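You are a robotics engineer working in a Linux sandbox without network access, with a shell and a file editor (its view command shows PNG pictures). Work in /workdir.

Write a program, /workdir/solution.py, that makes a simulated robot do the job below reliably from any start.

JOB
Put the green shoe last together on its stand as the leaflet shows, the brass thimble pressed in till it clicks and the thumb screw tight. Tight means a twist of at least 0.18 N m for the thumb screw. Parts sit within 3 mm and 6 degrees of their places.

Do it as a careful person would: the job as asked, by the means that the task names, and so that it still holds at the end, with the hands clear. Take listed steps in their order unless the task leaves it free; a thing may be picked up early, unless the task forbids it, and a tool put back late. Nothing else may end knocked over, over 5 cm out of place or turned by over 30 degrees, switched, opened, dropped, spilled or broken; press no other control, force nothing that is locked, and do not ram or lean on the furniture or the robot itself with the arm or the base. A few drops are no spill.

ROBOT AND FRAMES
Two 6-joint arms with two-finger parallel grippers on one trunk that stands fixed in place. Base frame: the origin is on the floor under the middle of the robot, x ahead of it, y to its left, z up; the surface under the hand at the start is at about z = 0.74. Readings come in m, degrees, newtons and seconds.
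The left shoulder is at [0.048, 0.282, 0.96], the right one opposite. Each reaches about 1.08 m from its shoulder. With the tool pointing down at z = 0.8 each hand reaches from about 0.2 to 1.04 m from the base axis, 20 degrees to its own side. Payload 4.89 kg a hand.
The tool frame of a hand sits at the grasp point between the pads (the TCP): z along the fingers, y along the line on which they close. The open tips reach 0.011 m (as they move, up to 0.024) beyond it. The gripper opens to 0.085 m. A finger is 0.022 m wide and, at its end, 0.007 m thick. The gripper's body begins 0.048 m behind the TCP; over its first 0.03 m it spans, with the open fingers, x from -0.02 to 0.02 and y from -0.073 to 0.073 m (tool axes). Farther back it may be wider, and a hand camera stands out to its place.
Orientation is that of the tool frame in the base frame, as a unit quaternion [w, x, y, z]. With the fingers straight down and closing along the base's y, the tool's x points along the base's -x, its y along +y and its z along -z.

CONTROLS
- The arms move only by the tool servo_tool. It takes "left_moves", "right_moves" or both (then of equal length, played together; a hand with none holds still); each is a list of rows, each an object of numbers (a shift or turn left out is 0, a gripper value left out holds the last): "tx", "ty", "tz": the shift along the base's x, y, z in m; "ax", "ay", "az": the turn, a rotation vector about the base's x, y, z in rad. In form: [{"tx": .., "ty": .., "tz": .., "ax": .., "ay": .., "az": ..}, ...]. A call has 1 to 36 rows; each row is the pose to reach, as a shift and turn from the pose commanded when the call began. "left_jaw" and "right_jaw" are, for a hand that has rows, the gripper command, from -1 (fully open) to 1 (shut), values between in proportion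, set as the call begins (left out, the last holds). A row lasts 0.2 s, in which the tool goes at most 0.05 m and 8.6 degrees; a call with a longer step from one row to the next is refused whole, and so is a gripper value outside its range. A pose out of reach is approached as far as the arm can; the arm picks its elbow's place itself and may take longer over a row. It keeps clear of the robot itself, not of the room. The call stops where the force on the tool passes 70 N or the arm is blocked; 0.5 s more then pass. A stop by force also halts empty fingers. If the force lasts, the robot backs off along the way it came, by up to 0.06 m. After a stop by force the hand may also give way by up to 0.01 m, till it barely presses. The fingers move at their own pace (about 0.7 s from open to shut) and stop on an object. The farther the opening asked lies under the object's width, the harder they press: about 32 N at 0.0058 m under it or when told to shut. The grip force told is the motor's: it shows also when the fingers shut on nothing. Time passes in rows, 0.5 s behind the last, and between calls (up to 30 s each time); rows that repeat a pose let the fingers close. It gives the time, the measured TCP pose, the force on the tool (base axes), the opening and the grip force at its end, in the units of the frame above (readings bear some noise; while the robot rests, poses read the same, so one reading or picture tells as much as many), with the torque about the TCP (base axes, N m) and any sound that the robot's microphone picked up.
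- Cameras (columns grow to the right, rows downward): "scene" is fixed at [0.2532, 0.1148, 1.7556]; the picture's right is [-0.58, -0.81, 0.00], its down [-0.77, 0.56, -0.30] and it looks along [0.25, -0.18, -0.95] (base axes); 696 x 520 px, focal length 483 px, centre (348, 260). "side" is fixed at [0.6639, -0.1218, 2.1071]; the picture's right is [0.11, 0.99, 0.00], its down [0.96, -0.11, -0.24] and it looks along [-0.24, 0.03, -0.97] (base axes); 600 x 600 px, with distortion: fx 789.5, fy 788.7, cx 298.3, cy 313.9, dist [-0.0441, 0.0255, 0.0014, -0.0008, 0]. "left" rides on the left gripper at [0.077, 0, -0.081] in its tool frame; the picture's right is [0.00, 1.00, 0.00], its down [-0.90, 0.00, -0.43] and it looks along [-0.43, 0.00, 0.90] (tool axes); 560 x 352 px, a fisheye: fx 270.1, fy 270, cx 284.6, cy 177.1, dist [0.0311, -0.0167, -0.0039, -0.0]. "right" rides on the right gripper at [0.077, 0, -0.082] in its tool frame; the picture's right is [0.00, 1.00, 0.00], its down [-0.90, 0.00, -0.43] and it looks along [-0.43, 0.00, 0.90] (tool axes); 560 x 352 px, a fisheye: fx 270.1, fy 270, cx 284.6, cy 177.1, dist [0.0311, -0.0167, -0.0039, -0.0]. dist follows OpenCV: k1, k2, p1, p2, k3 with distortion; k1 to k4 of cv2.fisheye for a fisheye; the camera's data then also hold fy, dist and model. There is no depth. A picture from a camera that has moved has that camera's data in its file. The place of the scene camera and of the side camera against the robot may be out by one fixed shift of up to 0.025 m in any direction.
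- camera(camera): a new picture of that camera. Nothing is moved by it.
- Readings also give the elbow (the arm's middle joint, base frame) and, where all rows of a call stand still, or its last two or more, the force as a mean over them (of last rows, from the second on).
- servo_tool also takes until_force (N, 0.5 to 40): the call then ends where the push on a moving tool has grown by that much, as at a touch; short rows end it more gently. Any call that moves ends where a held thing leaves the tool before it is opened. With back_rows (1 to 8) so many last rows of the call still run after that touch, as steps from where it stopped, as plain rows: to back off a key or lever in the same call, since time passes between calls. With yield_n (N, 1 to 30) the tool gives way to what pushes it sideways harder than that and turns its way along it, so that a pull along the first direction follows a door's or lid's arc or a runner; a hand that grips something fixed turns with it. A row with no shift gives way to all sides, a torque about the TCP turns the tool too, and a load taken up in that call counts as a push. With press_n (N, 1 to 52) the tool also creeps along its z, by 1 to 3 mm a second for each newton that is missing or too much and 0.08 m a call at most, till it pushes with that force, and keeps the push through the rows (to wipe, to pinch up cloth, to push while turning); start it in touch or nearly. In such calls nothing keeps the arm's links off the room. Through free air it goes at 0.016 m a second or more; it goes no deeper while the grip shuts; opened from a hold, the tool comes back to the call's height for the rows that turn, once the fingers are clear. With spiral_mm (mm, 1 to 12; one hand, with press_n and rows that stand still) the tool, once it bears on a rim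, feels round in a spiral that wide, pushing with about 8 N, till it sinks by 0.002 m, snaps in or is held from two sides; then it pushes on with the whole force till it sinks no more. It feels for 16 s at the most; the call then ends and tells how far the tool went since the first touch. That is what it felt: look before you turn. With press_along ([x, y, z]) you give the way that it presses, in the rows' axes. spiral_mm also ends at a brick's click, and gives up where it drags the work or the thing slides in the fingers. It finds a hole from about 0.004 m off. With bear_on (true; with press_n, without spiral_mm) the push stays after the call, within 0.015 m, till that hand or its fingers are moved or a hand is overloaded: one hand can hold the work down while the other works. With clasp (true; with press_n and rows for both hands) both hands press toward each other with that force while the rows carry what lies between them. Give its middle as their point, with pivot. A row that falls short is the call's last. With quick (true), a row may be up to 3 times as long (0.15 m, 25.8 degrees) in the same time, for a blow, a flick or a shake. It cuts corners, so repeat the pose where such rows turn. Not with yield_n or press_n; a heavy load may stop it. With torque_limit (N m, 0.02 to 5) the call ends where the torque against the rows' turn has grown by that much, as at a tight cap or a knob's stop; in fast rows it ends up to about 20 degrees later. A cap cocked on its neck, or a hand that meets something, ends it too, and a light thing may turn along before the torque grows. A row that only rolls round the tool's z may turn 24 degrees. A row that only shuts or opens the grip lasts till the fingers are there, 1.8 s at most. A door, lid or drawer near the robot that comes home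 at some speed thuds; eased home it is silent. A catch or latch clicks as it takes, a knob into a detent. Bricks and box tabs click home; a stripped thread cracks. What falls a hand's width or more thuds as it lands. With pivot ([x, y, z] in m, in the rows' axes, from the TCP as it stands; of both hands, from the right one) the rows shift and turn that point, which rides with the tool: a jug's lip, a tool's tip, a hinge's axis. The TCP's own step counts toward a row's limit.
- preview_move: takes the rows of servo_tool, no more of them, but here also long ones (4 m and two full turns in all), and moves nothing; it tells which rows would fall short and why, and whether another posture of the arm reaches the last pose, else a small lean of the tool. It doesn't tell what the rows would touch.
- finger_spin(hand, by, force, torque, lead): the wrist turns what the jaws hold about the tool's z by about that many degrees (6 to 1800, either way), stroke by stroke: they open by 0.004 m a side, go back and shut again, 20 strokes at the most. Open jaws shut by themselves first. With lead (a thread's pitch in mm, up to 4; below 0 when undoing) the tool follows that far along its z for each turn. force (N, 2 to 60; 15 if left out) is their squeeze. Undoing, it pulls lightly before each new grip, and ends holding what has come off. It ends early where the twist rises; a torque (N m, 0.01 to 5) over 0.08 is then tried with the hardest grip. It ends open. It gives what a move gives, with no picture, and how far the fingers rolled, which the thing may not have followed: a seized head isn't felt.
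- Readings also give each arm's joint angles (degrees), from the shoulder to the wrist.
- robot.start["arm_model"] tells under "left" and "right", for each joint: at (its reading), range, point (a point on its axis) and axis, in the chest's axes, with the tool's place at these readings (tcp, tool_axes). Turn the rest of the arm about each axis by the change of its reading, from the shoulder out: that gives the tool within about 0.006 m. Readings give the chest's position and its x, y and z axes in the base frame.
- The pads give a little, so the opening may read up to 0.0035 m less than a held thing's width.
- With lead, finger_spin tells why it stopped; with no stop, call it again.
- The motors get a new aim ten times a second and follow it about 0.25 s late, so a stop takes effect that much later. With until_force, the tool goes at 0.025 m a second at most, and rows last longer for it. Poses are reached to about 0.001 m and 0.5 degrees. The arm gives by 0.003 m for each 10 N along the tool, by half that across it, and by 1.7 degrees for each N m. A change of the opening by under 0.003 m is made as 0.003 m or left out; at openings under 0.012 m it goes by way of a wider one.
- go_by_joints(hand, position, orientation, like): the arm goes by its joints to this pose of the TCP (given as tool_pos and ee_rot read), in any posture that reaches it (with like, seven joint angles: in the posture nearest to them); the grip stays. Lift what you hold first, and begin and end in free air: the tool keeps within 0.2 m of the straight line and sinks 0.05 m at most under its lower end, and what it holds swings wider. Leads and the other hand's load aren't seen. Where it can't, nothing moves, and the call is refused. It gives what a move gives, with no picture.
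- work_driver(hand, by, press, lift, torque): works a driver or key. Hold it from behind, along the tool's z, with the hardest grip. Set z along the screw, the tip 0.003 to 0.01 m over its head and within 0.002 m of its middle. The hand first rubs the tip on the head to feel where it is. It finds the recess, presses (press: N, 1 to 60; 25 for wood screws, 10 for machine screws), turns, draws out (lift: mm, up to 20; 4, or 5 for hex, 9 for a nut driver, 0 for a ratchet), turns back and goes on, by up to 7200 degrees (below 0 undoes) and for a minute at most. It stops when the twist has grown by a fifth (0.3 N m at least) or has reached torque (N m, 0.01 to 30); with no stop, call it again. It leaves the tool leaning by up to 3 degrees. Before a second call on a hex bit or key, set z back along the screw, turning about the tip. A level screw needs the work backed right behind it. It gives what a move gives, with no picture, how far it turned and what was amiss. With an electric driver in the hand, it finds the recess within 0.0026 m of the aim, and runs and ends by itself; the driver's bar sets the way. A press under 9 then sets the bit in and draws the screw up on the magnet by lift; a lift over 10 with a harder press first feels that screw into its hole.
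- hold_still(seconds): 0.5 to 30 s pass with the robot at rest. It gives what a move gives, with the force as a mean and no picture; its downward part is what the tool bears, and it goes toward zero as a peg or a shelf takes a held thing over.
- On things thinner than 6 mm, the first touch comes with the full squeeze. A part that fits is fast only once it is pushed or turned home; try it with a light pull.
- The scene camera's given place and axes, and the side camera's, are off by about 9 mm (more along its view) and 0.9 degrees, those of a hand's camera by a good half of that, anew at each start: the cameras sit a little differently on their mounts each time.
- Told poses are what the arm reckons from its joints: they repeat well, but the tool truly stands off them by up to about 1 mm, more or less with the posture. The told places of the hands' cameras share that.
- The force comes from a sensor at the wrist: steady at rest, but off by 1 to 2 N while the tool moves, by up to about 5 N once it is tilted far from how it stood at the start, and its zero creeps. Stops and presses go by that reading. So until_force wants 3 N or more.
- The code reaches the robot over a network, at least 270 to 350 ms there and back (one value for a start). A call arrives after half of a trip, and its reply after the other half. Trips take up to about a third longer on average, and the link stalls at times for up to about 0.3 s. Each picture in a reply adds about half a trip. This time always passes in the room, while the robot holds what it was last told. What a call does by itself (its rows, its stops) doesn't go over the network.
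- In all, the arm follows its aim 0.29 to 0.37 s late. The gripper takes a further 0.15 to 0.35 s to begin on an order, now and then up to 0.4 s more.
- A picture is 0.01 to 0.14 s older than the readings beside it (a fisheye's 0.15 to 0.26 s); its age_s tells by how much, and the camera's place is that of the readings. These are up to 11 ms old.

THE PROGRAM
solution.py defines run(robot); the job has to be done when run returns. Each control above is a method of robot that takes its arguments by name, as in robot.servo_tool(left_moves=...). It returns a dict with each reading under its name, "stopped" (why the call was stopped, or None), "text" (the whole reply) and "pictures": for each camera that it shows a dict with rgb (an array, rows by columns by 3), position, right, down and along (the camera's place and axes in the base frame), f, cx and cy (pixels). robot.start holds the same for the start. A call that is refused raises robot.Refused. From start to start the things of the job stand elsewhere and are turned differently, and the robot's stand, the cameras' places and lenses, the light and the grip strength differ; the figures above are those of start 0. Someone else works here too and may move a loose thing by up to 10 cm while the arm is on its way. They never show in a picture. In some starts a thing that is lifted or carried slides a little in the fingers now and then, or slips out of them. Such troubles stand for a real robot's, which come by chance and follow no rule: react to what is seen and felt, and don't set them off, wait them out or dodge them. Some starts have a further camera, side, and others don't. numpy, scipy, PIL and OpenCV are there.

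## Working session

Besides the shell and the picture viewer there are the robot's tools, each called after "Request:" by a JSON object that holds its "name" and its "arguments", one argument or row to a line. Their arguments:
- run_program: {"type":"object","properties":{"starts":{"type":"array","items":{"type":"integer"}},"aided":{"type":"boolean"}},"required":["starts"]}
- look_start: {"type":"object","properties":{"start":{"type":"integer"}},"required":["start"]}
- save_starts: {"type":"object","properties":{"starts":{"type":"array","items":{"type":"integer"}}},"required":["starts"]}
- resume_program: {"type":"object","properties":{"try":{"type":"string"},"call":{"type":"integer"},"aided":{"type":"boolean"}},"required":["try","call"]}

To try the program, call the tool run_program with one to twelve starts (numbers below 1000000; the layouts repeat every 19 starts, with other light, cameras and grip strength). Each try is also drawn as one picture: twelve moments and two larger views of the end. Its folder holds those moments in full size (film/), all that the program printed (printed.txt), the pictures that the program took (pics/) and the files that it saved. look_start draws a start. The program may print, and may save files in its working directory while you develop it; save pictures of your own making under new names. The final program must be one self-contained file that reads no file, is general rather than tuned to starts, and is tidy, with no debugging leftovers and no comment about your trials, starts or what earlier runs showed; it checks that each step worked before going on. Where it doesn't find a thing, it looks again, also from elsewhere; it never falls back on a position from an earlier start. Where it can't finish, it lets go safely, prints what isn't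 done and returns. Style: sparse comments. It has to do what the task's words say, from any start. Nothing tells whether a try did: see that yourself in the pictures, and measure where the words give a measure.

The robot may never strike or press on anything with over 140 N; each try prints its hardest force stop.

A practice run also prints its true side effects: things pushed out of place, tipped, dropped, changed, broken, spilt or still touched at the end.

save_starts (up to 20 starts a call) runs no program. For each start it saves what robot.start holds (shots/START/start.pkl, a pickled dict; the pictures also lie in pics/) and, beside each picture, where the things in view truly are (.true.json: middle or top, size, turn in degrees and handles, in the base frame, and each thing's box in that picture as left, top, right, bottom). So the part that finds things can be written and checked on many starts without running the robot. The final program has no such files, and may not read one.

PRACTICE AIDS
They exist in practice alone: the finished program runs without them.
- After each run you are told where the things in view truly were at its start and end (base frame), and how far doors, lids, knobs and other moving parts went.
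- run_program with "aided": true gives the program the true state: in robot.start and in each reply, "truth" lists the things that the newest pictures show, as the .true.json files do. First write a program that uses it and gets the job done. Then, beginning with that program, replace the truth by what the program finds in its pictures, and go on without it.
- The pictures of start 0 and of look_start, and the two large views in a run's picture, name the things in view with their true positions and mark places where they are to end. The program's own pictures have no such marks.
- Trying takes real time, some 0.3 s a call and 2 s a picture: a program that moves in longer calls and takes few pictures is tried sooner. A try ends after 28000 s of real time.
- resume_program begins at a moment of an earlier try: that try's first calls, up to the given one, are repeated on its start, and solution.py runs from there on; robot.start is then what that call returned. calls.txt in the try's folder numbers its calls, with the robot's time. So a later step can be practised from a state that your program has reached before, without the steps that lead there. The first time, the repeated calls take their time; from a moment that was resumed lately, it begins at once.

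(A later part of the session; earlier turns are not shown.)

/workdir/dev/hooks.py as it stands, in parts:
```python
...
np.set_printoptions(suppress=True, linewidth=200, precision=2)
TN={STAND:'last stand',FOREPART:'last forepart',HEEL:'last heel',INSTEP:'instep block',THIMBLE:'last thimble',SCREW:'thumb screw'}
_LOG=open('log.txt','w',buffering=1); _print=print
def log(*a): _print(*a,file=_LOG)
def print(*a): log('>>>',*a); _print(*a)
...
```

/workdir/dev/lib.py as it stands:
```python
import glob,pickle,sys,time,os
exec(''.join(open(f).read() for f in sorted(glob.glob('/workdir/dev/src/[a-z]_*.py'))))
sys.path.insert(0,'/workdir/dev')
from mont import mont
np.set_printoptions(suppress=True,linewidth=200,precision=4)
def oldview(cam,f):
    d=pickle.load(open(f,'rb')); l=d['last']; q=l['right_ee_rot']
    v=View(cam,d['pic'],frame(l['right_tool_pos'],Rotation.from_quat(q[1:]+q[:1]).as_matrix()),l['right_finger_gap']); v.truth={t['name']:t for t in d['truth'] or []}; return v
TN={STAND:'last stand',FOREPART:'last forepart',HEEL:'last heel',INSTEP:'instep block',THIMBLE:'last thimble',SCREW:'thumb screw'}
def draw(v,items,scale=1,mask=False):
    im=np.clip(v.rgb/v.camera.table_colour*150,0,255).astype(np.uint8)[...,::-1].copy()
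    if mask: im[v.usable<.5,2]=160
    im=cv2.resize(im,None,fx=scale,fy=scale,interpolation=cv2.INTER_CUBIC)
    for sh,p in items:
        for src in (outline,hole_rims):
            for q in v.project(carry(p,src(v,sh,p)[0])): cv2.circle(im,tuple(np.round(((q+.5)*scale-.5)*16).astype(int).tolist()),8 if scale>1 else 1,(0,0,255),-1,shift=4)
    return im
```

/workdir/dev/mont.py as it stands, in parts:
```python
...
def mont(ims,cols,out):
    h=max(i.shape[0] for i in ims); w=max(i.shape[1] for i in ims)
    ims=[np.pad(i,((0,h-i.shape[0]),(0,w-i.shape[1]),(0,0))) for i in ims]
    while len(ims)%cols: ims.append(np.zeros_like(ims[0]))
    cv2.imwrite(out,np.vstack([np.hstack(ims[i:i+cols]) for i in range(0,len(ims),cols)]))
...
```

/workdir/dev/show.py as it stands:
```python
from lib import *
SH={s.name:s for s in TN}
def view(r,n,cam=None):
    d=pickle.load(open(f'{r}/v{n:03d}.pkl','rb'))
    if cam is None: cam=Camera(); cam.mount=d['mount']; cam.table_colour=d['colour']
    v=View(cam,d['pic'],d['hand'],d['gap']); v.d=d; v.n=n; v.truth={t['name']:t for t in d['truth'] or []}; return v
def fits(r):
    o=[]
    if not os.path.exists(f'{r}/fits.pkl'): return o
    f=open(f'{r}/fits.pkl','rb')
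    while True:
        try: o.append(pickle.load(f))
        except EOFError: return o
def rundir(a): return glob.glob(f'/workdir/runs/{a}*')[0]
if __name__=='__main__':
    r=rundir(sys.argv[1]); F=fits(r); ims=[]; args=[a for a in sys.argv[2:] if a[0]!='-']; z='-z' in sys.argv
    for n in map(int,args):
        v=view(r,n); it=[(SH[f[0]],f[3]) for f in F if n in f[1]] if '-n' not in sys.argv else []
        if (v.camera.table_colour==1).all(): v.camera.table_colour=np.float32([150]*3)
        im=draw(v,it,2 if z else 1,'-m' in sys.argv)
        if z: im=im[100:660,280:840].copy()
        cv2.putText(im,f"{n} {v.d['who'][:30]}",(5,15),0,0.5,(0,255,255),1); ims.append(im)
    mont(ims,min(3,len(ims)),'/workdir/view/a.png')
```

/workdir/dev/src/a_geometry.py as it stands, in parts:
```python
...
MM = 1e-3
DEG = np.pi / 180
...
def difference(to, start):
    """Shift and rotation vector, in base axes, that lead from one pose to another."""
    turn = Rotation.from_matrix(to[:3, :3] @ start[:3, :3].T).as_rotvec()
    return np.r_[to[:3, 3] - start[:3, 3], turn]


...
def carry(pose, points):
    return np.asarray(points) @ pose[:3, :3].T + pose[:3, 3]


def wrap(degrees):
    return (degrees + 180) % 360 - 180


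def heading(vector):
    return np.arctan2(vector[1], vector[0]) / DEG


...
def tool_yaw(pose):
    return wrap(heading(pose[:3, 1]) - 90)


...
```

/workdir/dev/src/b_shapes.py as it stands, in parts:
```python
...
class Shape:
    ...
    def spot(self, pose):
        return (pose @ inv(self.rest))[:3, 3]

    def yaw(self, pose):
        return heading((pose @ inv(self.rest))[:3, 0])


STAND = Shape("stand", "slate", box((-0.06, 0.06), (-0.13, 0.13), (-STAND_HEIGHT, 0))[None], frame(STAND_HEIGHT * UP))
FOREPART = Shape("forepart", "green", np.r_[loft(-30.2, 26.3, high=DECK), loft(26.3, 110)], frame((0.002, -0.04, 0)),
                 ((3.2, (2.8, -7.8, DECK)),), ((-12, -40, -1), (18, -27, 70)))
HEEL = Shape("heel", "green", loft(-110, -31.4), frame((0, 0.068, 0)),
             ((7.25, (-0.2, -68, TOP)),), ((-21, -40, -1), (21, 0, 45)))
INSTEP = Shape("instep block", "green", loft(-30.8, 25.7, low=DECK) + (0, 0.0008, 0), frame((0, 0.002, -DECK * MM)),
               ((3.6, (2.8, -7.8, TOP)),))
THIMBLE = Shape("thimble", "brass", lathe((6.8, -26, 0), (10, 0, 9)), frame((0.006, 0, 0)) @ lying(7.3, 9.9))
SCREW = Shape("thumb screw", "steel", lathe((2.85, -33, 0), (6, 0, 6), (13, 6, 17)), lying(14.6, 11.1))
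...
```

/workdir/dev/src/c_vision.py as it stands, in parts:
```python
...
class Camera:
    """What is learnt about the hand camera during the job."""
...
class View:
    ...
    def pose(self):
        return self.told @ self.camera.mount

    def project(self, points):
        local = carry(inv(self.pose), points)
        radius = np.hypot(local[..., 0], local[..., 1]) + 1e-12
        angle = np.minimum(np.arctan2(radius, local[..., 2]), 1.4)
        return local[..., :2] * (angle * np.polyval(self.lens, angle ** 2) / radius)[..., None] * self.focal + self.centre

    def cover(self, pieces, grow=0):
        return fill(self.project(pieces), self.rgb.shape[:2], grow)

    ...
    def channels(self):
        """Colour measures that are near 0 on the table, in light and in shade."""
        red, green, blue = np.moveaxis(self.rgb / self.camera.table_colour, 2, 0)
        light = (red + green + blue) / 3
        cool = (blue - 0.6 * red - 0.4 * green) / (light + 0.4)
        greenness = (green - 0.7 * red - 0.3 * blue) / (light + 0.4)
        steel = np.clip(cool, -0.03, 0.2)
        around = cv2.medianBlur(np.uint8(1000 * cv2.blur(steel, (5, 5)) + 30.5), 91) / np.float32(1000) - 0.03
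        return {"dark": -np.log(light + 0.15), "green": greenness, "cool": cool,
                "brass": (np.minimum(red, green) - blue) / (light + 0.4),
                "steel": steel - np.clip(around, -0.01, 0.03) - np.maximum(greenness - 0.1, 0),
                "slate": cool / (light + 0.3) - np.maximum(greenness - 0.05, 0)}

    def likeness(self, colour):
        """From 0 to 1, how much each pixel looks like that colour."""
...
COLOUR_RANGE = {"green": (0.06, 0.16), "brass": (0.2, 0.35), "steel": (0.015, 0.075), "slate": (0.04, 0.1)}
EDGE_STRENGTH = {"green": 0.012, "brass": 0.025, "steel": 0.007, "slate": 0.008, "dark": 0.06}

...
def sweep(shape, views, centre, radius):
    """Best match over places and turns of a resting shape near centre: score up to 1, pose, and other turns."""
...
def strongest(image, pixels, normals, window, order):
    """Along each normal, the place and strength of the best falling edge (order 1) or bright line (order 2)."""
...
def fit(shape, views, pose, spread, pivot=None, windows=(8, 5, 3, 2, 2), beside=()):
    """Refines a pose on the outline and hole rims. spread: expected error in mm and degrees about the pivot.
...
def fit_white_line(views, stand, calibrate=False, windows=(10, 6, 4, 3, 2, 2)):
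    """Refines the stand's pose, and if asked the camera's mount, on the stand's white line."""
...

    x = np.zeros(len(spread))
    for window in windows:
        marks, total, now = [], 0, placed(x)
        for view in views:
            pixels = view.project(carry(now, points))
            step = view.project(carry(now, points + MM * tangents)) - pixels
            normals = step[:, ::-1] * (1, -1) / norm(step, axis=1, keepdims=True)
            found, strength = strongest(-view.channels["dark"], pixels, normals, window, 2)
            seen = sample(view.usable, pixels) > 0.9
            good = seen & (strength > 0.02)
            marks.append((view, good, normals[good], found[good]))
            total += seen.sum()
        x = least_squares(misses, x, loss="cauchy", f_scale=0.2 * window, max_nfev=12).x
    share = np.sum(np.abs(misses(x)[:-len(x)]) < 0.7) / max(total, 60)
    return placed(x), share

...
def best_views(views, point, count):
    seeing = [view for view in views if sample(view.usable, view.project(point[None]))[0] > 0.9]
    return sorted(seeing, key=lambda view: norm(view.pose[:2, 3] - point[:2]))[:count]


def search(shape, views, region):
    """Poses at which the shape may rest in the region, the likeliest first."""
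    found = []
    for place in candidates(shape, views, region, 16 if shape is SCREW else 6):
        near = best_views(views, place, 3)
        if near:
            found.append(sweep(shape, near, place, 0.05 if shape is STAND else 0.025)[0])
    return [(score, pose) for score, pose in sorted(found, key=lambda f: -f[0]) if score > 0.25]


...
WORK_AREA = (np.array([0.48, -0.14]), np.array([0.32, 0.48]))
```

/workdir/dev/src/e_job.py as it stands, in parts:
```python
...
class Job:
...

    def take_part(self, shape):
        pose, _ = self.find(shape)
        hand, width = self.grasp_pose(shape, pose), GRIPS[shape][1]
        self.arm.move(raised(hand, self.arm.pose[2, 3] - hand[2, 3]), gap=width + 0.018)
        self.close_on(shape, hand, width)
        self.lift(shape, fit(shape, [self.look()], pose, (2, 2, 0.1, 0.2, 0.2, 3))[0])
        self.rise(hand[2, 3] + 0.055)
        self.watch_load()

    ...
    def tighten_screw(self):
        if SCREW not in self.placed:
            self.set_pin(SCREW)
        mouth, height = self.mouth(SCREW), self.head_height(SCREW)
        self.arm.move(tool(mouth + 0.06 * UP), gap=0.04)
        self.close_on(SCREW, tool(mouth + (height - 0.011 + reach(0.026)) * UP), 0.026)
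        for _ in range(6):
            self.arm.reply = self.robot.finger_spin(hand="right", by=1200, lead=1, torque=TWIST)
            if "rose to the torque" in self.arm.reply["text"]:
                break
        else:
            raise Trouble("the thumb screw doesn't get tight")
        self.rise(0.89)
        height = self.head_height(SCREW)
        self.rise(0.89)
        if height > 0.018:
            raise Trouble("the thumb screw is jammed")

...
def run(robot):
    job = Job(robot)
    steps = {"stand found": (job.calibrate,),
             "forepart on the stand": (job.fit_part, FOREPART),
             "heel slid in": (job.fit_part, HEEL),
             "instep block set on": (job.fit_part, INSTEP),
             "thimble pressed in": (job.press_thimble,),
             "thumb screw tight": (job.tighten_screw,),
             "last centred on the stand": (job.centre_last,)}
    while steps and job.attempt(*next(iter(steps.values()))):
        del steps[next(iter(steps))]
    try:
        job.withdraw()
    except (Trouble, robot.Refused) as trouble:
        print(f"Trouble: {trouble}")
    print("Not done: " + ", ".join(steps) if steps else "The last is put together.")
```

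View /workdir/view/a.png

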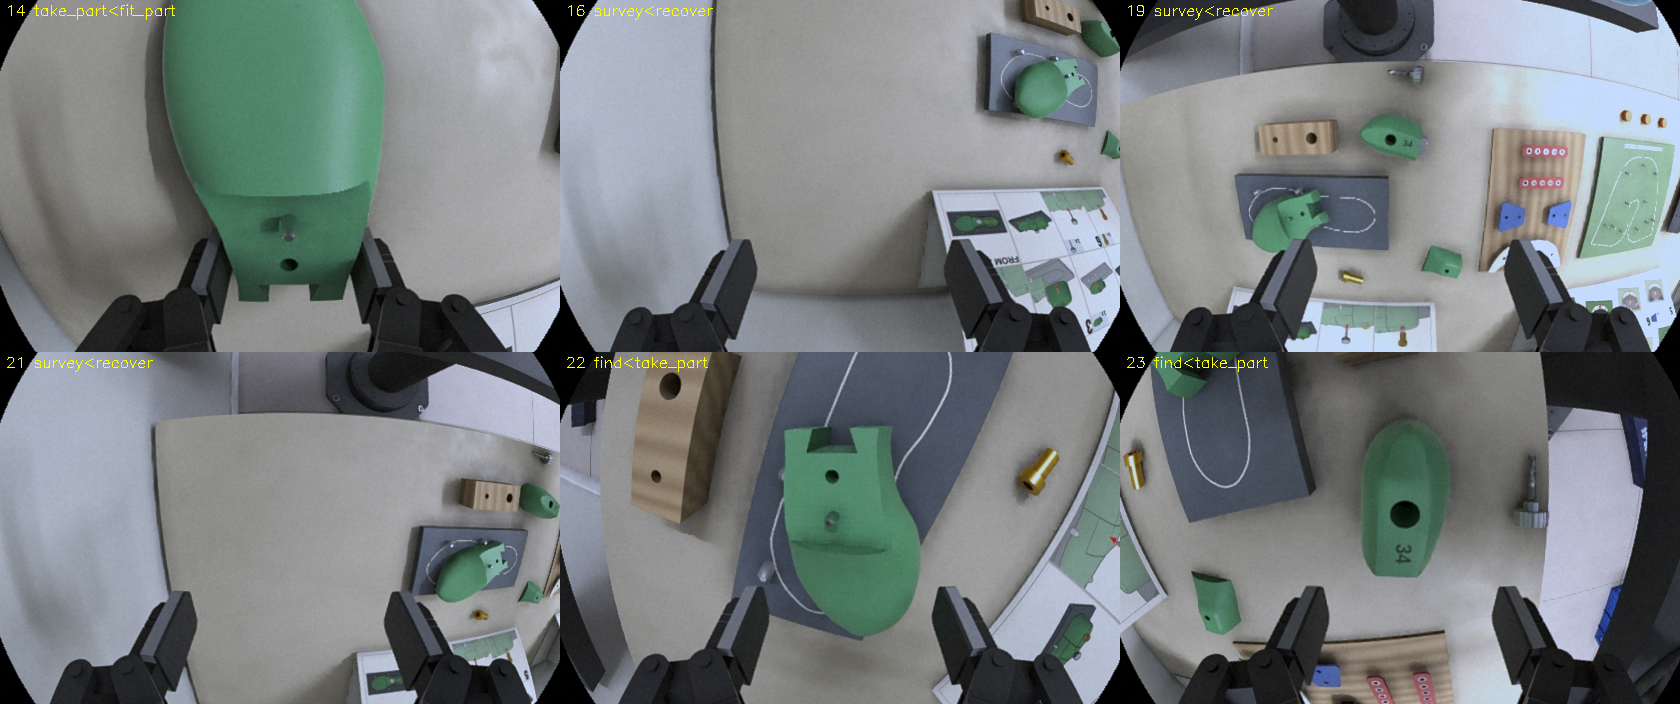

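```bash
cd /workdir/dev; grep -vE "search |look .* (find)|fit stand" ../runs/014_start3/log.txt | cut -c1-165 | sed -n '17,18p;31,37p'; grep -n "look.*inspect<press" ../runs/014_start3/log.txt ../runs/014_start1/log.txt | head -4;  python show.py 014_start3 22 23 70 71 17 18 -z
```

```text
  look 17 inspect<fit_part 
  look 18 inspect<fit_part 
  fit heel watch_load<fit_part share=0.70 change=[-0.4 -0.   0.8 -0.1  0.   0.4] 
  149s lower_home<fit_part [9] ok=False off=[ 0.   0.6 31.6] z=0.8268 F=[0.1, 0.2, -1.8] gap=0.0524 
  look 23 watch_load<lower_home true in hand [ 2.2 -0.2 13.8] tilt 21 yaw-hand -87
  fit heel watch_load<lower_home share=0.27 change=[-0.3  0.1 -0.6  2.1 -0.1  0. ] 
  fit heel watch_load<lower_home share=0.28 change=[-0.4 -0.1  3.5  6.1 -1.1  1. ] 
  fit heel watch_load<lower_home share=0.30 change=[-0.8  1.2  7.8  2.  -1.8  0.4] 
>>> Trouble: the heel sits askew in the fingers
../runs/014_start3/log.txt:117:  look 70 inspect<press_thimble 
../runs/014_start3/log.txt:118:  look 71 inspect<press_thimble 
../runs/014_start1/log.txt:120:  look 64 inspect<press_thimble 
../runs/014_start1/log.txt:121:  look 65 inspect<press_thimble 
```

View /workdir/view/a.png

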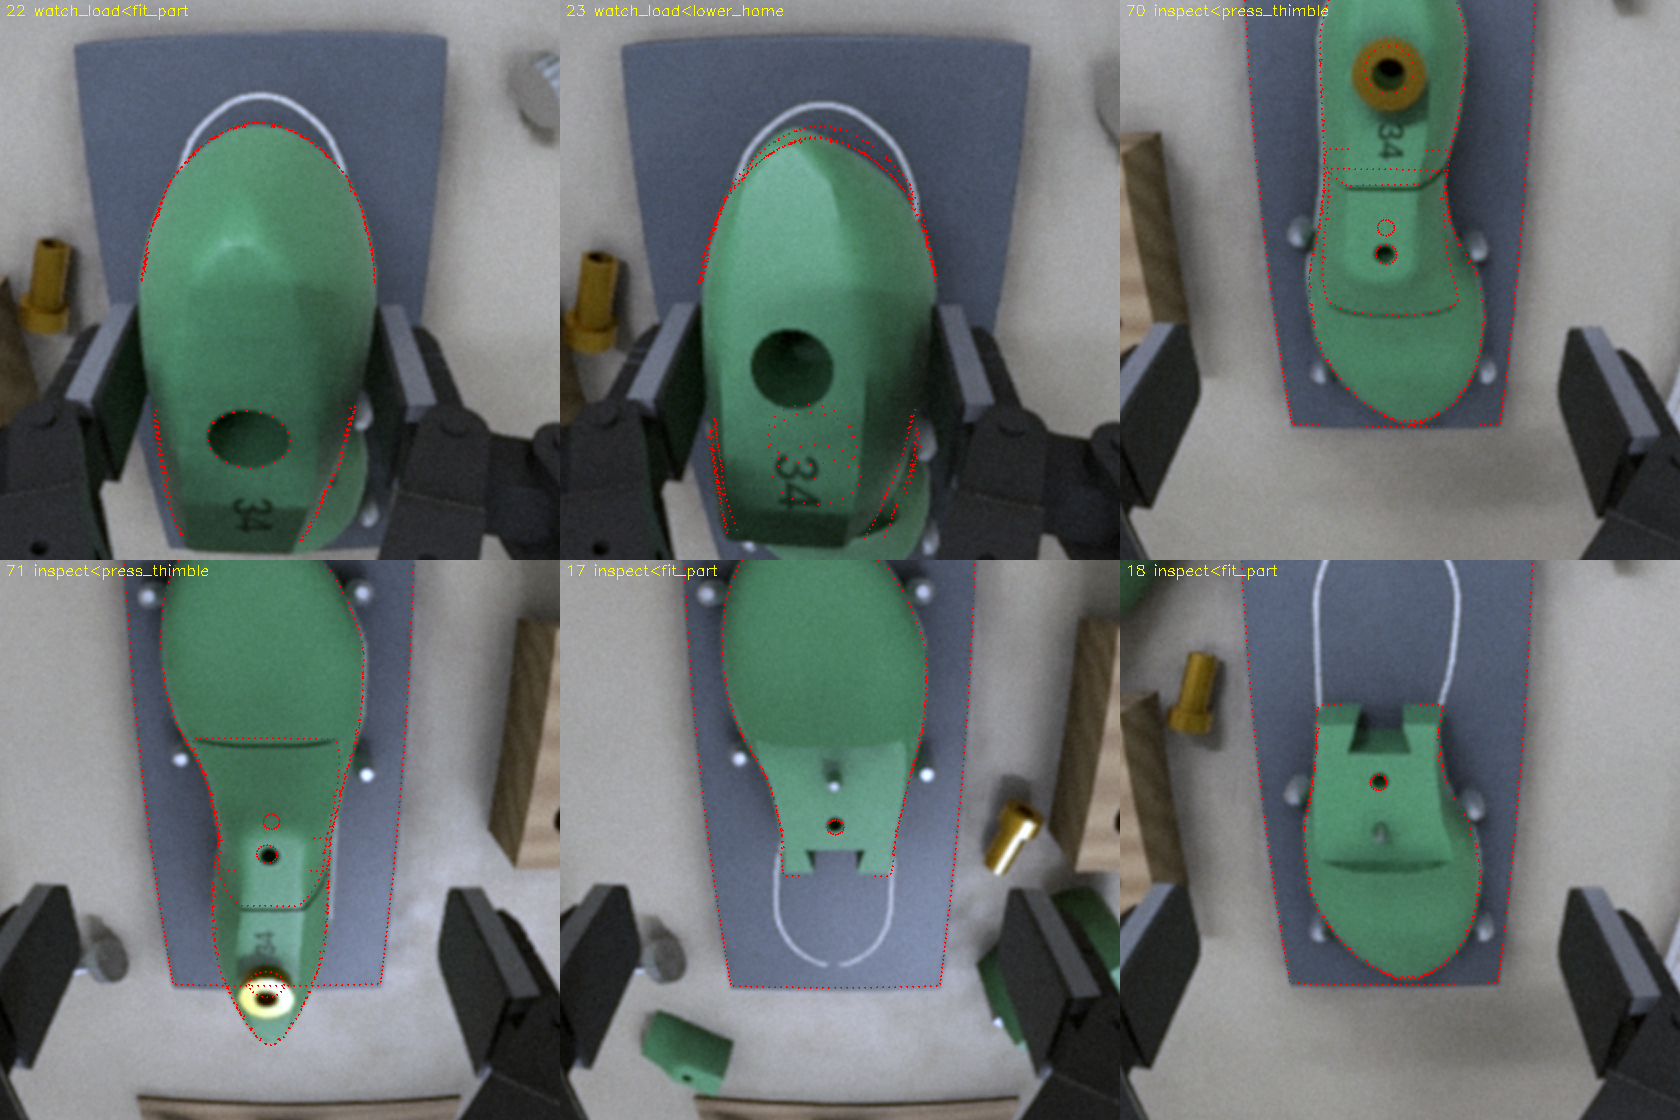

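```bash
cd /workdir/dev; cat > t4.py <<'E'
from show import *
def rect(v,pose,cx,cy,z,half=24,px=0.12):
    g=np.arange(-half,half,px); X,Y=np.meshgrid(cx+g,cy-g); P=np.stack([X,Y,0*X+z],2)*MM
    u=v.project(carry(pose,P)).astype(np.float32)
    im=np.clip(v.rgb/v.camera.table_colour*190,0,255).astype(np.uint8)[...,::-1]
    return cv2.remap(im,u[...,0],u[...,1],cv2.INTER_CUBIC).astype(np.float32)
def grid(im,cx,cy,label,half=24,px=0.12):
    im=np.clip(im,0,255).astype(np.uint8).copy()
    for x in range(-60,60,5):
        u=int(round((x-cx+half)/px))
        if 0<u<im.shape[1]: cv2.line(im,(u,0),(u,8),(0,0,255),1); cv2.putText(im,str(x),(u-8,20),0,0.35,(0,255,255),1)
        for y in range(-120,60,5):
            w=int(round((cy-y+half)/px))
            if 0<u<im.shape[1] and 0<w<im.shape[0]: im[w,u]=(0,0,255)
    for y in range(-120,60,5):
        w=int(round((cy-y+half)/px))
        if 0<w<im.shape[0]: cv2.putText(im,str(y),(0,w+4),0,0.35,(0,255,255),1)
    cv2.putText(im,label,(30,395),0,0.45,(255,255,255),1); return im
groups={}
for r in sorted(glob.glob('/workdir/runs/01[24]*')):
    for name,ns,p0,p,q in fits(r):
        if q<0.75: continue
        for n in ns:
            v=view(r,n); w=v.d['who']; e=carry(inv(p),v.pose[:3,3]); side='toe' if e[1]>(-0.02 if name!='heel' else -0.06) else 'heel'
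            if name=='forepart' and w.startswith(('inspect','take_part')) and 'heel' not in v.d['placed']: groups.setdefault(('forepart',w[:4],side),[]).append(rect(v,p,3,-17,33))
            if name=='heel' and w.startswith(('take_part','find')) and side=='toe': groups.setdefault(('heel',w[:4],side),[]).append(rect(v,p,3,-27,33))
            if name=='instep block' and w.startswith(('take_part','insp')) and 'thumb screw' not in v.d['placed']: groups.setdefault(('instep',w[:4],''),[]).append(rect(v,p,3,-17,59.6))
ims=[grid(np.mean(g,0),3,-27 if k[0]=='heel' else -17,f'{k} n={len(g)}') for k,g in sorted(groups.items())]
mont(ims,4,'/workdir/view/a.png')
E
python t4.py
```

```text
(no output)
```

View /workdir/view/a.png

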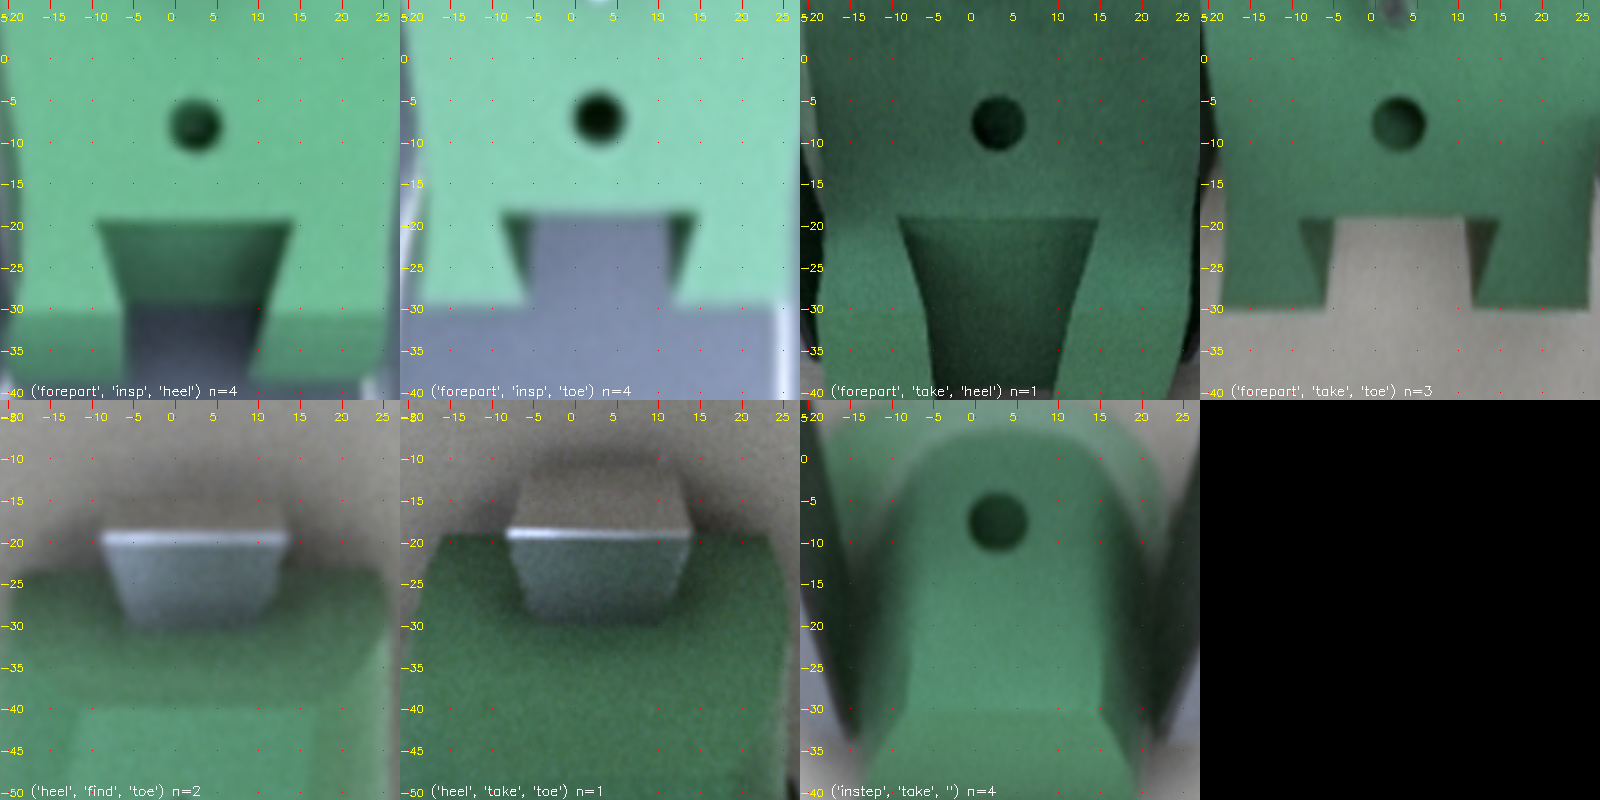

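```bash
cd /workdir/dev; cat > t5.py <<'E'
from show import *
np.set_printoptions(precision=1)
for r in sorted(glob.glob('/workdir/runs/01[24]*')):
    F=fits(r); N=len(glob.glob(r+'/v*.pkl'))
    for n in range(N):
        v=view(r,n); d=v.d
        if d['who'].startswith('inspect') and list(d['placed'])==['forepart'] and view(r,n+1).d['who'].startswith('inspect'):
            V=[v,view(r,n+1)]; S=d['stand']; p,q=_=fit(FOREPART,V,d['placed']['forepart'],(3,3,1,.3,.3,3))
            o=[]
            for w in V:
                pp,qq=fit(FOREPART,[w],p,(3,3,.1,.1,.1,3)); o.append(f"yaw{tool_yaw(w.hand):.0f} {carry(inv(p)@pp,(0.003,-0.025,0.033))*1e3-(3,-25,33)} {heading((inv(p)@pp)[:3,0]):.1f}")
            t=v.truth['last forepart']; print(r[-12:],n,'single-view slot offsets',*o,'| true',carry(inv(p),t['centre'])*1e3, wrap(t['yaw']-FOREPART.yaw(p)).round(1))
        if d['load']=='heel' and d['who'].startswith('watch_load<fit'):
            best=max([f for f in F if f[1]==[n]],key=lambda f:f[4]); t=v.truth['last heel']
            print('   heel hover',n,'handyaw',tool_yaw(v.hand).round(),'true in est frame',carry(inv(best[3]),t['centre'])*1e3,wrap(t['yaw']-HEEL.yaw(best[3])).round(1),'yaw in hand',wrap(HEEL.yaw(best[3])-tool_yaw(v.hand)).round(1))
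E
python t5.py
```

```text
s/012_start1 17 single-view slot offsets yaw90 [0.1 0.1 0. ] 0.2 yaw-90 [ 0. -0.  0.] -0.1 | true [-1.5 40.1 19. ] 0.1
   heel hover 21 handyaw -80.0 true in est frame [ -0.3 -64.2  29. ] 0.4 yaw in hand 90.7
   heel hover 22 handyaw 90.0 true in est frame [  0.3 -65.   28.9] -0.5 yaw in hand 91.0
s/012_start2 26 single-view slot offsets yaw-88 [-0.1 -0.1  0. ] 0.0 yaw92 [0.4 0.1 0. ] 0.2 | true [-2.5 40.4 20.3] 0.8
   heel hover 30 handyaw -23.0 true in est frame [  0.9 -64.1  29.1] 1.5 yaw in hand -89.6
   heel hover 31 handyaw -89.0 true in est frame [  1.4 -63.7  27.8] 0.8 yaw in hand -87.8
s/014_start1 16 single-view slot offsets yaw90 [0.1 0.4 0. ] 0.1 yaw-90 [ 0.  -0.1  0. ] 0.0 | true [-1.2 40.  19.6] 0.1
   heel hover 21 handyaw 88.0 true in est frame [  0.1 -64.5  28.7] 0.1 yaw in hand 91.6
s/014_start2 16 single-view slot offsets yaw-88 [-0.2  0.  -0. ] 0.1 yaw91 [ 0.5 -0.1  0. ] 0.2 | true [-3.  41.2 20.1] 1.4
   heel hover 22 handyaw -88.0 true in est frame [  1.1 -63.7  28.4] 1.9 yaw in hand -90.0
s/014_start3 17 single-view slot offsets yaw91 [0.  0.1 0. ] 0.0 yaw-89 [-0. -0.  0.] 0.0 | true [-2.7 40.7 19.9] 0.6
   heel hover 22 handyaw -90.0 true in est frame [ -0.3 -64.4  28.4] 0.4 yaw in hand -90.8
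   heel hover 34 handyaw -90.0 true in est frame [  0.2 -64.4  28.8] 1.2 yaw in hand -90.7
```

```bash
cd /workdir/dev; cat > t6.py <<'E'
from show import *
np.set_printoptions(precision=2)
for r in sorted(glob.glob('/workdir/runs/01[4]*'))+glob.glob('/workdir/runs/009*'):
    d=view(r,12).d
    for name,ns in (('close',range(6,12)),('all',range(12))):
        cam=Camera(); cam.table_colour=d['colour']; V=[view(r,n,cam) for n in ns]
        cam.mount=d['mount'] if name=='all' else np.eye(4)
        p,q=fit_white_line(V,d['stand'],True); t=view(r,6).truth['last stand']
        print(r[-12:],name,f'{q:.2f}',p[:3,3]*1e3,f'{STAND.yaw(p):.2f}',t['centre'],t['yaw'],difference(cam.mount,np.eye(4))/np.repeat([MM,DEG],3))
E
python t6.py
```

```text
s/014_start1 close 0.98 [475.09 -89.87 759.02] 179.88 [0.475, -0.09, 0.757] -180.0 [ 2.97  0.78 -6.9  -0.03  0.3   0.16]
s/014_start1 all 0.96 [475.09 -89.93 759.01] -179.99 [0.475, -0.09, 0.757] -180.0 [ 3.04  0.95 -7.13  0.    0.29  0.03]
s/014_start2 close 0.99 [469.06 -45.61 759.05] -178.46 [0.469, -0.046, 0.757] -177.0 [ 5.48  3.01 14.02 -0.17 -0.49  0.84]
s/014_start2 all 0.97 [468.99 -45.47 759.04] -177.33 [0.469, -0.046, 0.757] -177.0 [ 3.94  2.83 13.81 -0.2  -0.1  -0.25]
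s/014_start3 close 0.99 [ 564.05 -120.25  758.84] -179.33 [0.565, -0.12, 0.757] -179.0 [ 7.32  6.22 -2.34  0.14  0.33  0.22]
s/014_start3 all 0.94 [ 563.91 -120.2   758.84] -178.86 [0.565, -0.12, 0.757] -179.0 [ 6.6   6.39 -2.44  0.18  0.51 -0.22]
s/014_start4 close 0.98 [500.94 -40.26 758.8 ] 178.00 [0.501, -0.04, 0.757] 179.0 [ 0.06 -5.29  5.84 -0.45 -0.84  0.69]
s/014_start4 all 0.97 [501.12 -40.28 758.88] 178.90 [0.501, -0.04, 0.757] 179.0 [-1.   -4.67  5.63 -0.32 -0.6  -0.2 ]
/009_start19 close 0.99 [543.28 -75.95 758.53] 170.21 [0.543, -0.075, 0.757] 170.0 [-0.48 -0.18 -0.66  0.11 -0.04 -0.14]
/009_start19 all 0.98 [543.22 -76.05 758.47] 169.91 [0.543, -0.075, 0.757] 170.0 [ 0.32 -1.06 -0.7  -0.08 -0.22  0.14]
```

```bash
cd /workdir/dev; python - <<'E'
p='src/c_vision.py'; s=open(p).read()
s=s.replace('return {"dark": -np.log(light + 0.15), "green"','return {"light": np.log(light + 0.15), "dark": -light, "green"')
s=s.replace('strongest(-view.channels["dark"], pixels','strongest(view.channels["light"], pixels')
s=s.replace('"slate": 0.008, "dark": 0.06}','"slate": 0.008, "dark": 0.015}')
open(p,'w').write(s)
E
cat > t7.py <<'E'
from show import *
np.set_printoptions(precision=1)
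for r in sorted(glob.glob('/workdir/runs/014*')):
    for name,ns,p0,p,q in fits(r):
        v=view(r,ns[0]); 
        if name=='instep block' and v.d['who'].startswith(('insp','take')):
            V=[view(r,n) for n in ns]; B=[(SH[k],x) for k,x in v.d['placed'].items() if k!=name] if len(ns)>1 else []
            pp,qq=fit(INSTEP,V,p0,(3,3,1,.3,.3,3) if len(ns)>1 else (2,2,.1,.2,.2,3),beside=B); print(r[-12:],ns,f'{q:.2f} -> {qq:.2f}',(pp-p)[:3,3]*1e3)
E
python t7.py
cat > t8.py <<'E'
from show import *
np.set_printoptions(precision=2)
def surveys(r):
    N=len(glob.glob(r+'/v*.pkl')); W=[pickle.load(open(f'{r}/v{n:03d}.pkl','rb'))['who'] for n in range(N)]; n=0; o=[]
    while n<N:
        if W[n].startswith('survey'): o.append(n); n+=6
        else: n+=1
    return o
def load(r,n0):
    cam=view(r,12).camera; V=[view(r,n,cam) for n in range(n0,n0+6)]; T={}
    for v in V: T.update(v.truth)
    return V,T
if __name__=='__main__':
  for a in sys.argv[1:]:
   for r in sorted(glob.glob(f'/workdir/runs/{a}*')):
    S=surveys(r)
    for n0 in sorted({S[0],S[min(1,len(S)-1)]}):
        V,T=load(r,n0)
        for sh in (SCREW,THIMBLE):
            c=np.array(T[TN[sh]]['centre']); t0=time.time(); f=search(sh,V,WORK_AREA)
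            if c[2]>0.8: continue
            ok=[norm(sh.spot(p)[:2]-c[:2])<0.022 for s,p in f]
            print(r[-12:],n0,sh.name[-5:],'rank',ok.index(True) if any(ok) else None,'true',[round(float(s),2) for (s,p),k in zip(f,ok) if k][:1],'false',[(round(float(s),2),*(sh.spot(p)[:2]*100).round().astype(int).tolist()) for (s,p),k in zip(f,ok) if not k][:3],f'{time.time()-t0:.1f}s')
E
python t8.py 009 014
```

```text
s/014_start1 [25] 0.78 -> 0.84 [ 0.   0.2 -0. ]
s/014_start1 [37] 0.83 -> 0.82 [ 0. -0.  0.]
s/014_start1 [49] 0.84 -> 0.84 [ 0. -0.  0.]
s/014_start1 [52, 53] 0.47 -> 0.85 [0.2 0.9 0.5]
s/014_start1 [64, 65] 0.42 -> 0.80 [-0.4  0.3  0.8]
s/014_start1 [72, 73] 0.47 -> 0.85 [-0.2  0.4  0.9]
s/014_start2 [26] 0.70 -> 0.72 [-0.   0.1 -0. ]
s/014_start2 [31, 32] 0.65 -> 0.82 [-0. -0. -0.]
s/014_start2 [61, 62] 0.70 -> 0.88 [-0.1  0.   0.1]
s/014_start3 [38] 0.90 -> 0.90 [0. 0. 0.]
s/014_start3 [41, 42] 0.50 -> 0.82 [-0.2  0.7  0.5]
s/014_start3 [70, 71] 0.45 -> 0.85 [-0.5  0.3  0.6]
/009_start19 0 screw rank 0 true [0.54] false [(0.48, 67, -1), (0.3, 67, 7), (0.27, 68, 8)] 4.1s
/009_start19 0 imble rank 0 true [0.69] false [] 0.5s
/009_start19 31 screw rank 0 true [0.55] false [(0.4, 67, -1), (0.35, 59, -15), (0.28, 68, 6)] 3.7s
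/009_start19 31 imble rank 0 true [0.66] false [] 0.5s
s/014_start1 0 screw rank 1 true [0.44] false [(0.55, 65, 32), (0.37, 57, -9), (0.33, 57, -1)] 3.6s
s/014_start1 0 imble rank 0 true [0.64] false [] 0.5s
s/014_start1 30 screw rank 1 true [0.4] false [(0.55, 65, 32), (0.36, 57, -8), (0.34, 53, -15)] 3.4s
s/014_start1 30 imble rank 0 true [0.66] false [] 0.5s
s/014_start2 0 screw rank 0 true [0.42] false [(0.29, 64, -1)] 2.2s
s/014_start2 0 imble rank 0 true [0.5] false [] 0.5s
s/014_start2 33 screw rank 0 true [0.4] false [(0.3, 64, -1)] 2.0s
s/014_start2 33 imble rank 0 true [0.49] false [] 0.5s
s/014_start3 0 screw rank 5 true [0.31] false [(0.55, 74, 27), (0.44, 74, 32), (0.43, 82, 32)] 3.1s
s/014_start3 0 imble rank 0 true [0.57] false [] 0.5s
s/014_start3 25 screw rank 4 true [0.39] false [(0.55, 74, 27), (0.44, 82, 32), (0.42, 74, 33)] 3.8s
s/014_start3 25 imble rank 0 true [0.55] false [] 0.5s
s/014_start4 0 screw rank 0 true [0.33] false [(0.32, 69, -1), (0.31, 61, 27)] 4.1s
s/014_start4 0 imble rank 0 true [0.5] false [] 0.4s
s/014_start4 16 screw rank 0 true [0.35] false [(0.33, 69, -1), (0.32, 61, 27)] 4.0s
s/014_start4 16 imble rank 0 true [0.47] false [] 0.5s
```

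```bash
cd /workdir/dev; cat > t9.py <<'E'
from t8 import *
ims=[]
def odd(v):
    L=v.channels['light']; sm=cv2.GaussianBlur(L,(0,0),0.8)
    return np.clip(np.abs(sm-cv2.medianBlur(np.uint8(np.clip((sm+2)*80,0,255)),31)/80+2)/0.3,0,1)
for r in sorted(glob.glob('/workdir/runs/009*')+glob.glob('/workdir/runs/014*')):
    V,T=load(r,0); c=np.array(T['thumb screw']['centre']); row=[]
    for v in best_views(V,c,3):
        u=v.project(c[None])[0].round().astype(int)
        def crop(a): return cv2.resize(cv2.getRectSubPix(a,(60,60),(float(u[0]),float(u[1]))),None,fx=3,fy=3,interpolation=cv2.INTER_CUBIC)
        g=lambda a: cv2.cvtColor(np.uint8(a*255),cv2.COLOR_GRAY2BGR)
        ims+=[crop(draw(v,[])),crop(g(v.likeness('steel'))),crop(g(odd(v)))]
mont(ims,9,'/workdir/view/a.png')
E
python t9.py
```

```text
(no output)
```

View /workdir/view/a.png

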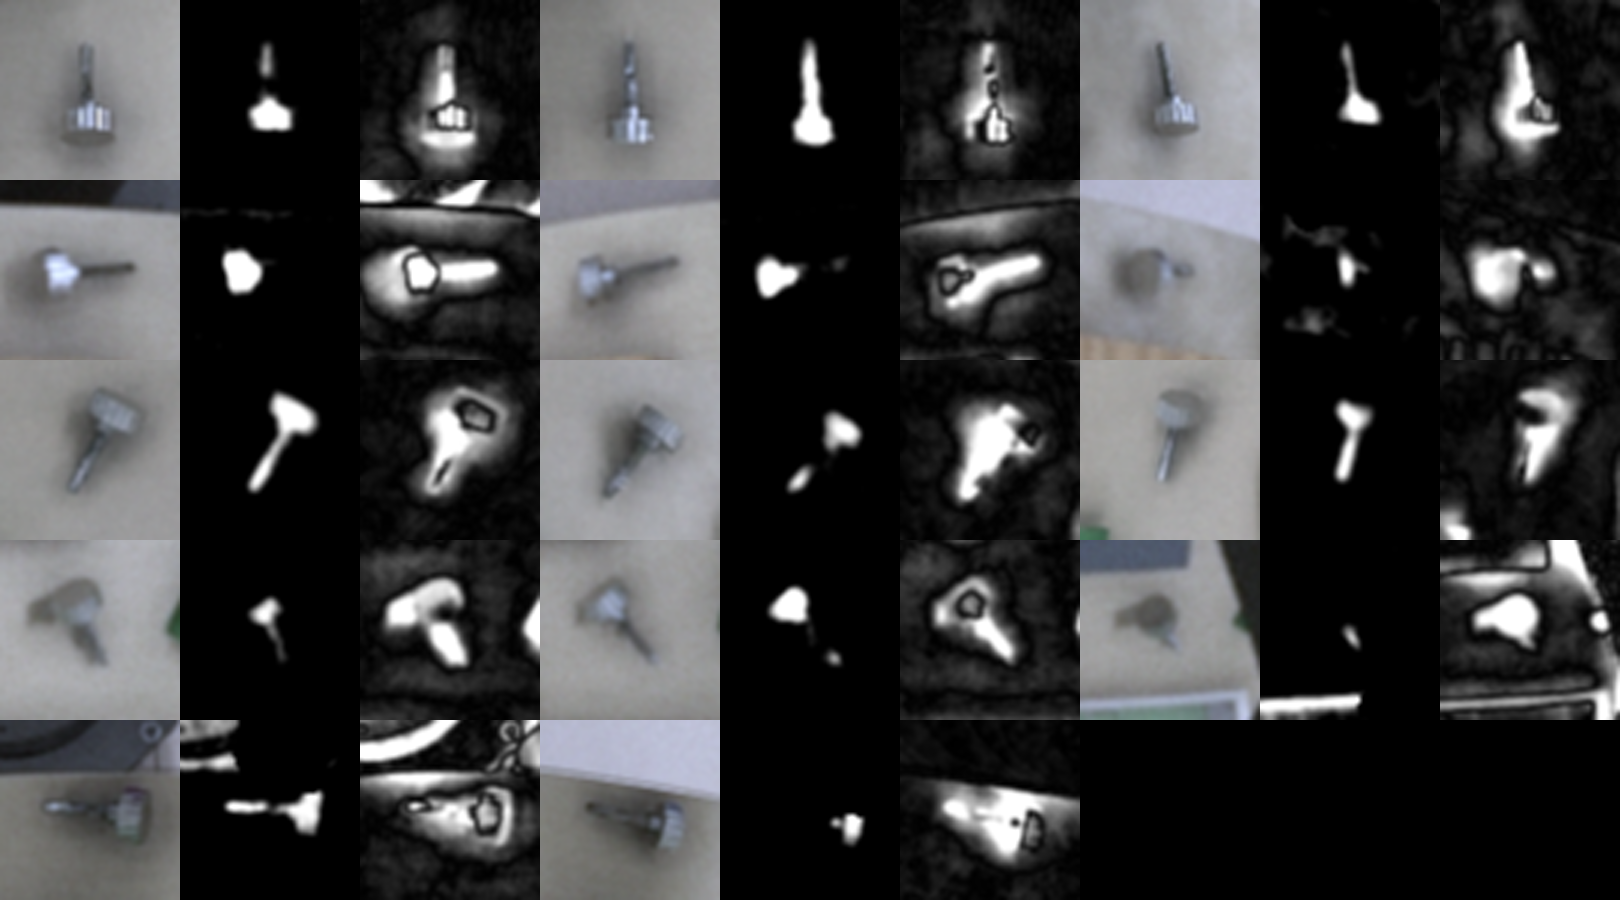

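```bash
cd /workdir/dev; python - <<'E'
p='src/c_vision.py'; s=open(p).read()
s=s.replace('''        if near:
            found.append(sweep(shape, near, place, 0.05 if shape is STAND else 0.025)[0])
    return [(score, pose) for score, pose in sorted(found, key=lambda f: -f[0]) if score > 0.25]''','''        if near:
            score, pose = sweep(shape, near, place, 0.05 if shape is STAND else 0.025)[0]
            found.append((score * (bare_around(shape, near, pose) if shape is SCREW else 1), pose))
    return [(score, pose) for score, pose in sorted(found, key=lambda f: -f[0]) if score > 0.1]''')
s=s.replace('''def search(shape''','''def bare_around(shape, views, pose):
    """Share of bare table around a shape, in the view that shows most of it."""
    shares = []
    for view in views:
        pieces, size = carry(pose, shape.pieces), 0.012 * view.focal[0] / norm((view.pose - pose)[:3, 3])
        ring = view.cover(pieces, round(1.4 * size)) & ~view.cover(pieces, round(0.4 * size)) & (view.usable > 0)
        shares.append(view.likeness("table")[ring].sum() / max(ring.sum(), 50))
    return max(shares)


def search(shape''')
open(p,'w').write(s)
E
python t8.py 009 014 | grep screw; sed -n 1,30p t2.py
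```

```text
/009_start19 0 screw rank 0 true [0.54] false [(0.22, 67, -1), (0.18, 60, 27), (0.14, 34, 11)] 4.3s
/009_start19 31 screw rank 0 true [0.55] false [(0.18, 67, -1), (0.17, 60, 27), (0.16, 59, -15)] 4.0s
s/014_start1 0 screw rank 0 true [0.44] false [(0.41, 65, 32), (0.17, 57, -9), (0.15, 28, 16)] 3.9s
s/014_start1 30 screw rank 1 true [0.4] false [(0.41, 65, 32), (0.16, 57, -8), (0.15, 53, -15)] 3.6s
s/014_start2 0 screw rank 0 true [0.42] false [(0.15, 35, 9), (0.13, 64, -1)] 2.3s
s/014_start2 33 screw rank 0 true [0.4] false [(0.14, 64, -1), (0.11, 56, 27)] 2.2s
s/014_start3 0 screw rank 2 true [0.31] false [(0.39, 74, 27), (0.34, 74, -11), (0.27, 74, 32)] 3.3s
s/014_start3 25 screw rank 1 true [0.39] false [(0.39, 74, 27), (0.3, 74, -11), (0.28, 74, 33)] 4.2s
s/014_start4 0 screw rank 0 true [0.28] false [(0.2, 61, 27), (0.14, 69, -1), (0.13, 27, -12)] 4.5s
s/014_start4 16 screw rank 0 true [0.3] false [(0.21, 61, 27), (0.15, 69, -1), (0.12, 26, -28)] 4.2s
from lib import *
ims=[]
for s in range(19,26):
    r=f'/workdir/runs/006_start{s}'; cam=Camera(); t0=time.time()
    V=[oldview(cam,f'{r}/survey_{i}.pkl') for i in range(6)]
    cam.table_colour=table_colour(V,(np.array([.48,-.2]),np.array([.18,.35])))
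    tr={}; [tr.update(v.truth) for v in V]
    C=[oldview(cam,f'{r}/stand_{i}.pkl') for i in range(6)]; t=tr['last stand']
    S,q=fit_white_line(C,STAND.resting([*t['centre'][:2],.74],t['yaw']),True)
    p=np.r_[tr['thumb screw']['centre'][:2],.74]
    print(s,[int(norm(c-p)*1e3) for c in candidates(SCREW,V,WORK_AREA,16)])
    print([(round(float(a),2),int(norm(SCREW.spot(q)-p)*1e3),round(SCREW.yaw(q))) for a,q in search(SCREW,V,WORK_AREA)],end=' ')
    for sh,n in ((SCREW,'screw'),(THIMBLE,'thimble')):
      for i in (0,1):
        p=np.r_[tr[TN[sh]]['centre'][:2],.74]
        v=oldview(cam,f'{r}/{n}_{i}.pkl'); P,q=locate(sh,[v],p,0.1); print('|',round(q,2),((sh.spot(P)-p)*1e3).round(1),round(sh.yaw(P),1),end=' ')
        u=v.project(p+[0,0,.01]).astype(int)*3; ims.append(np.pad(draw(v,[(sh,P)],3),((135,135),(135,135),(0,0)))[u[1]:u[1]+270,u[0]:u[0]+270])
    print()
mont(ims,6,'../view/a.png')
```

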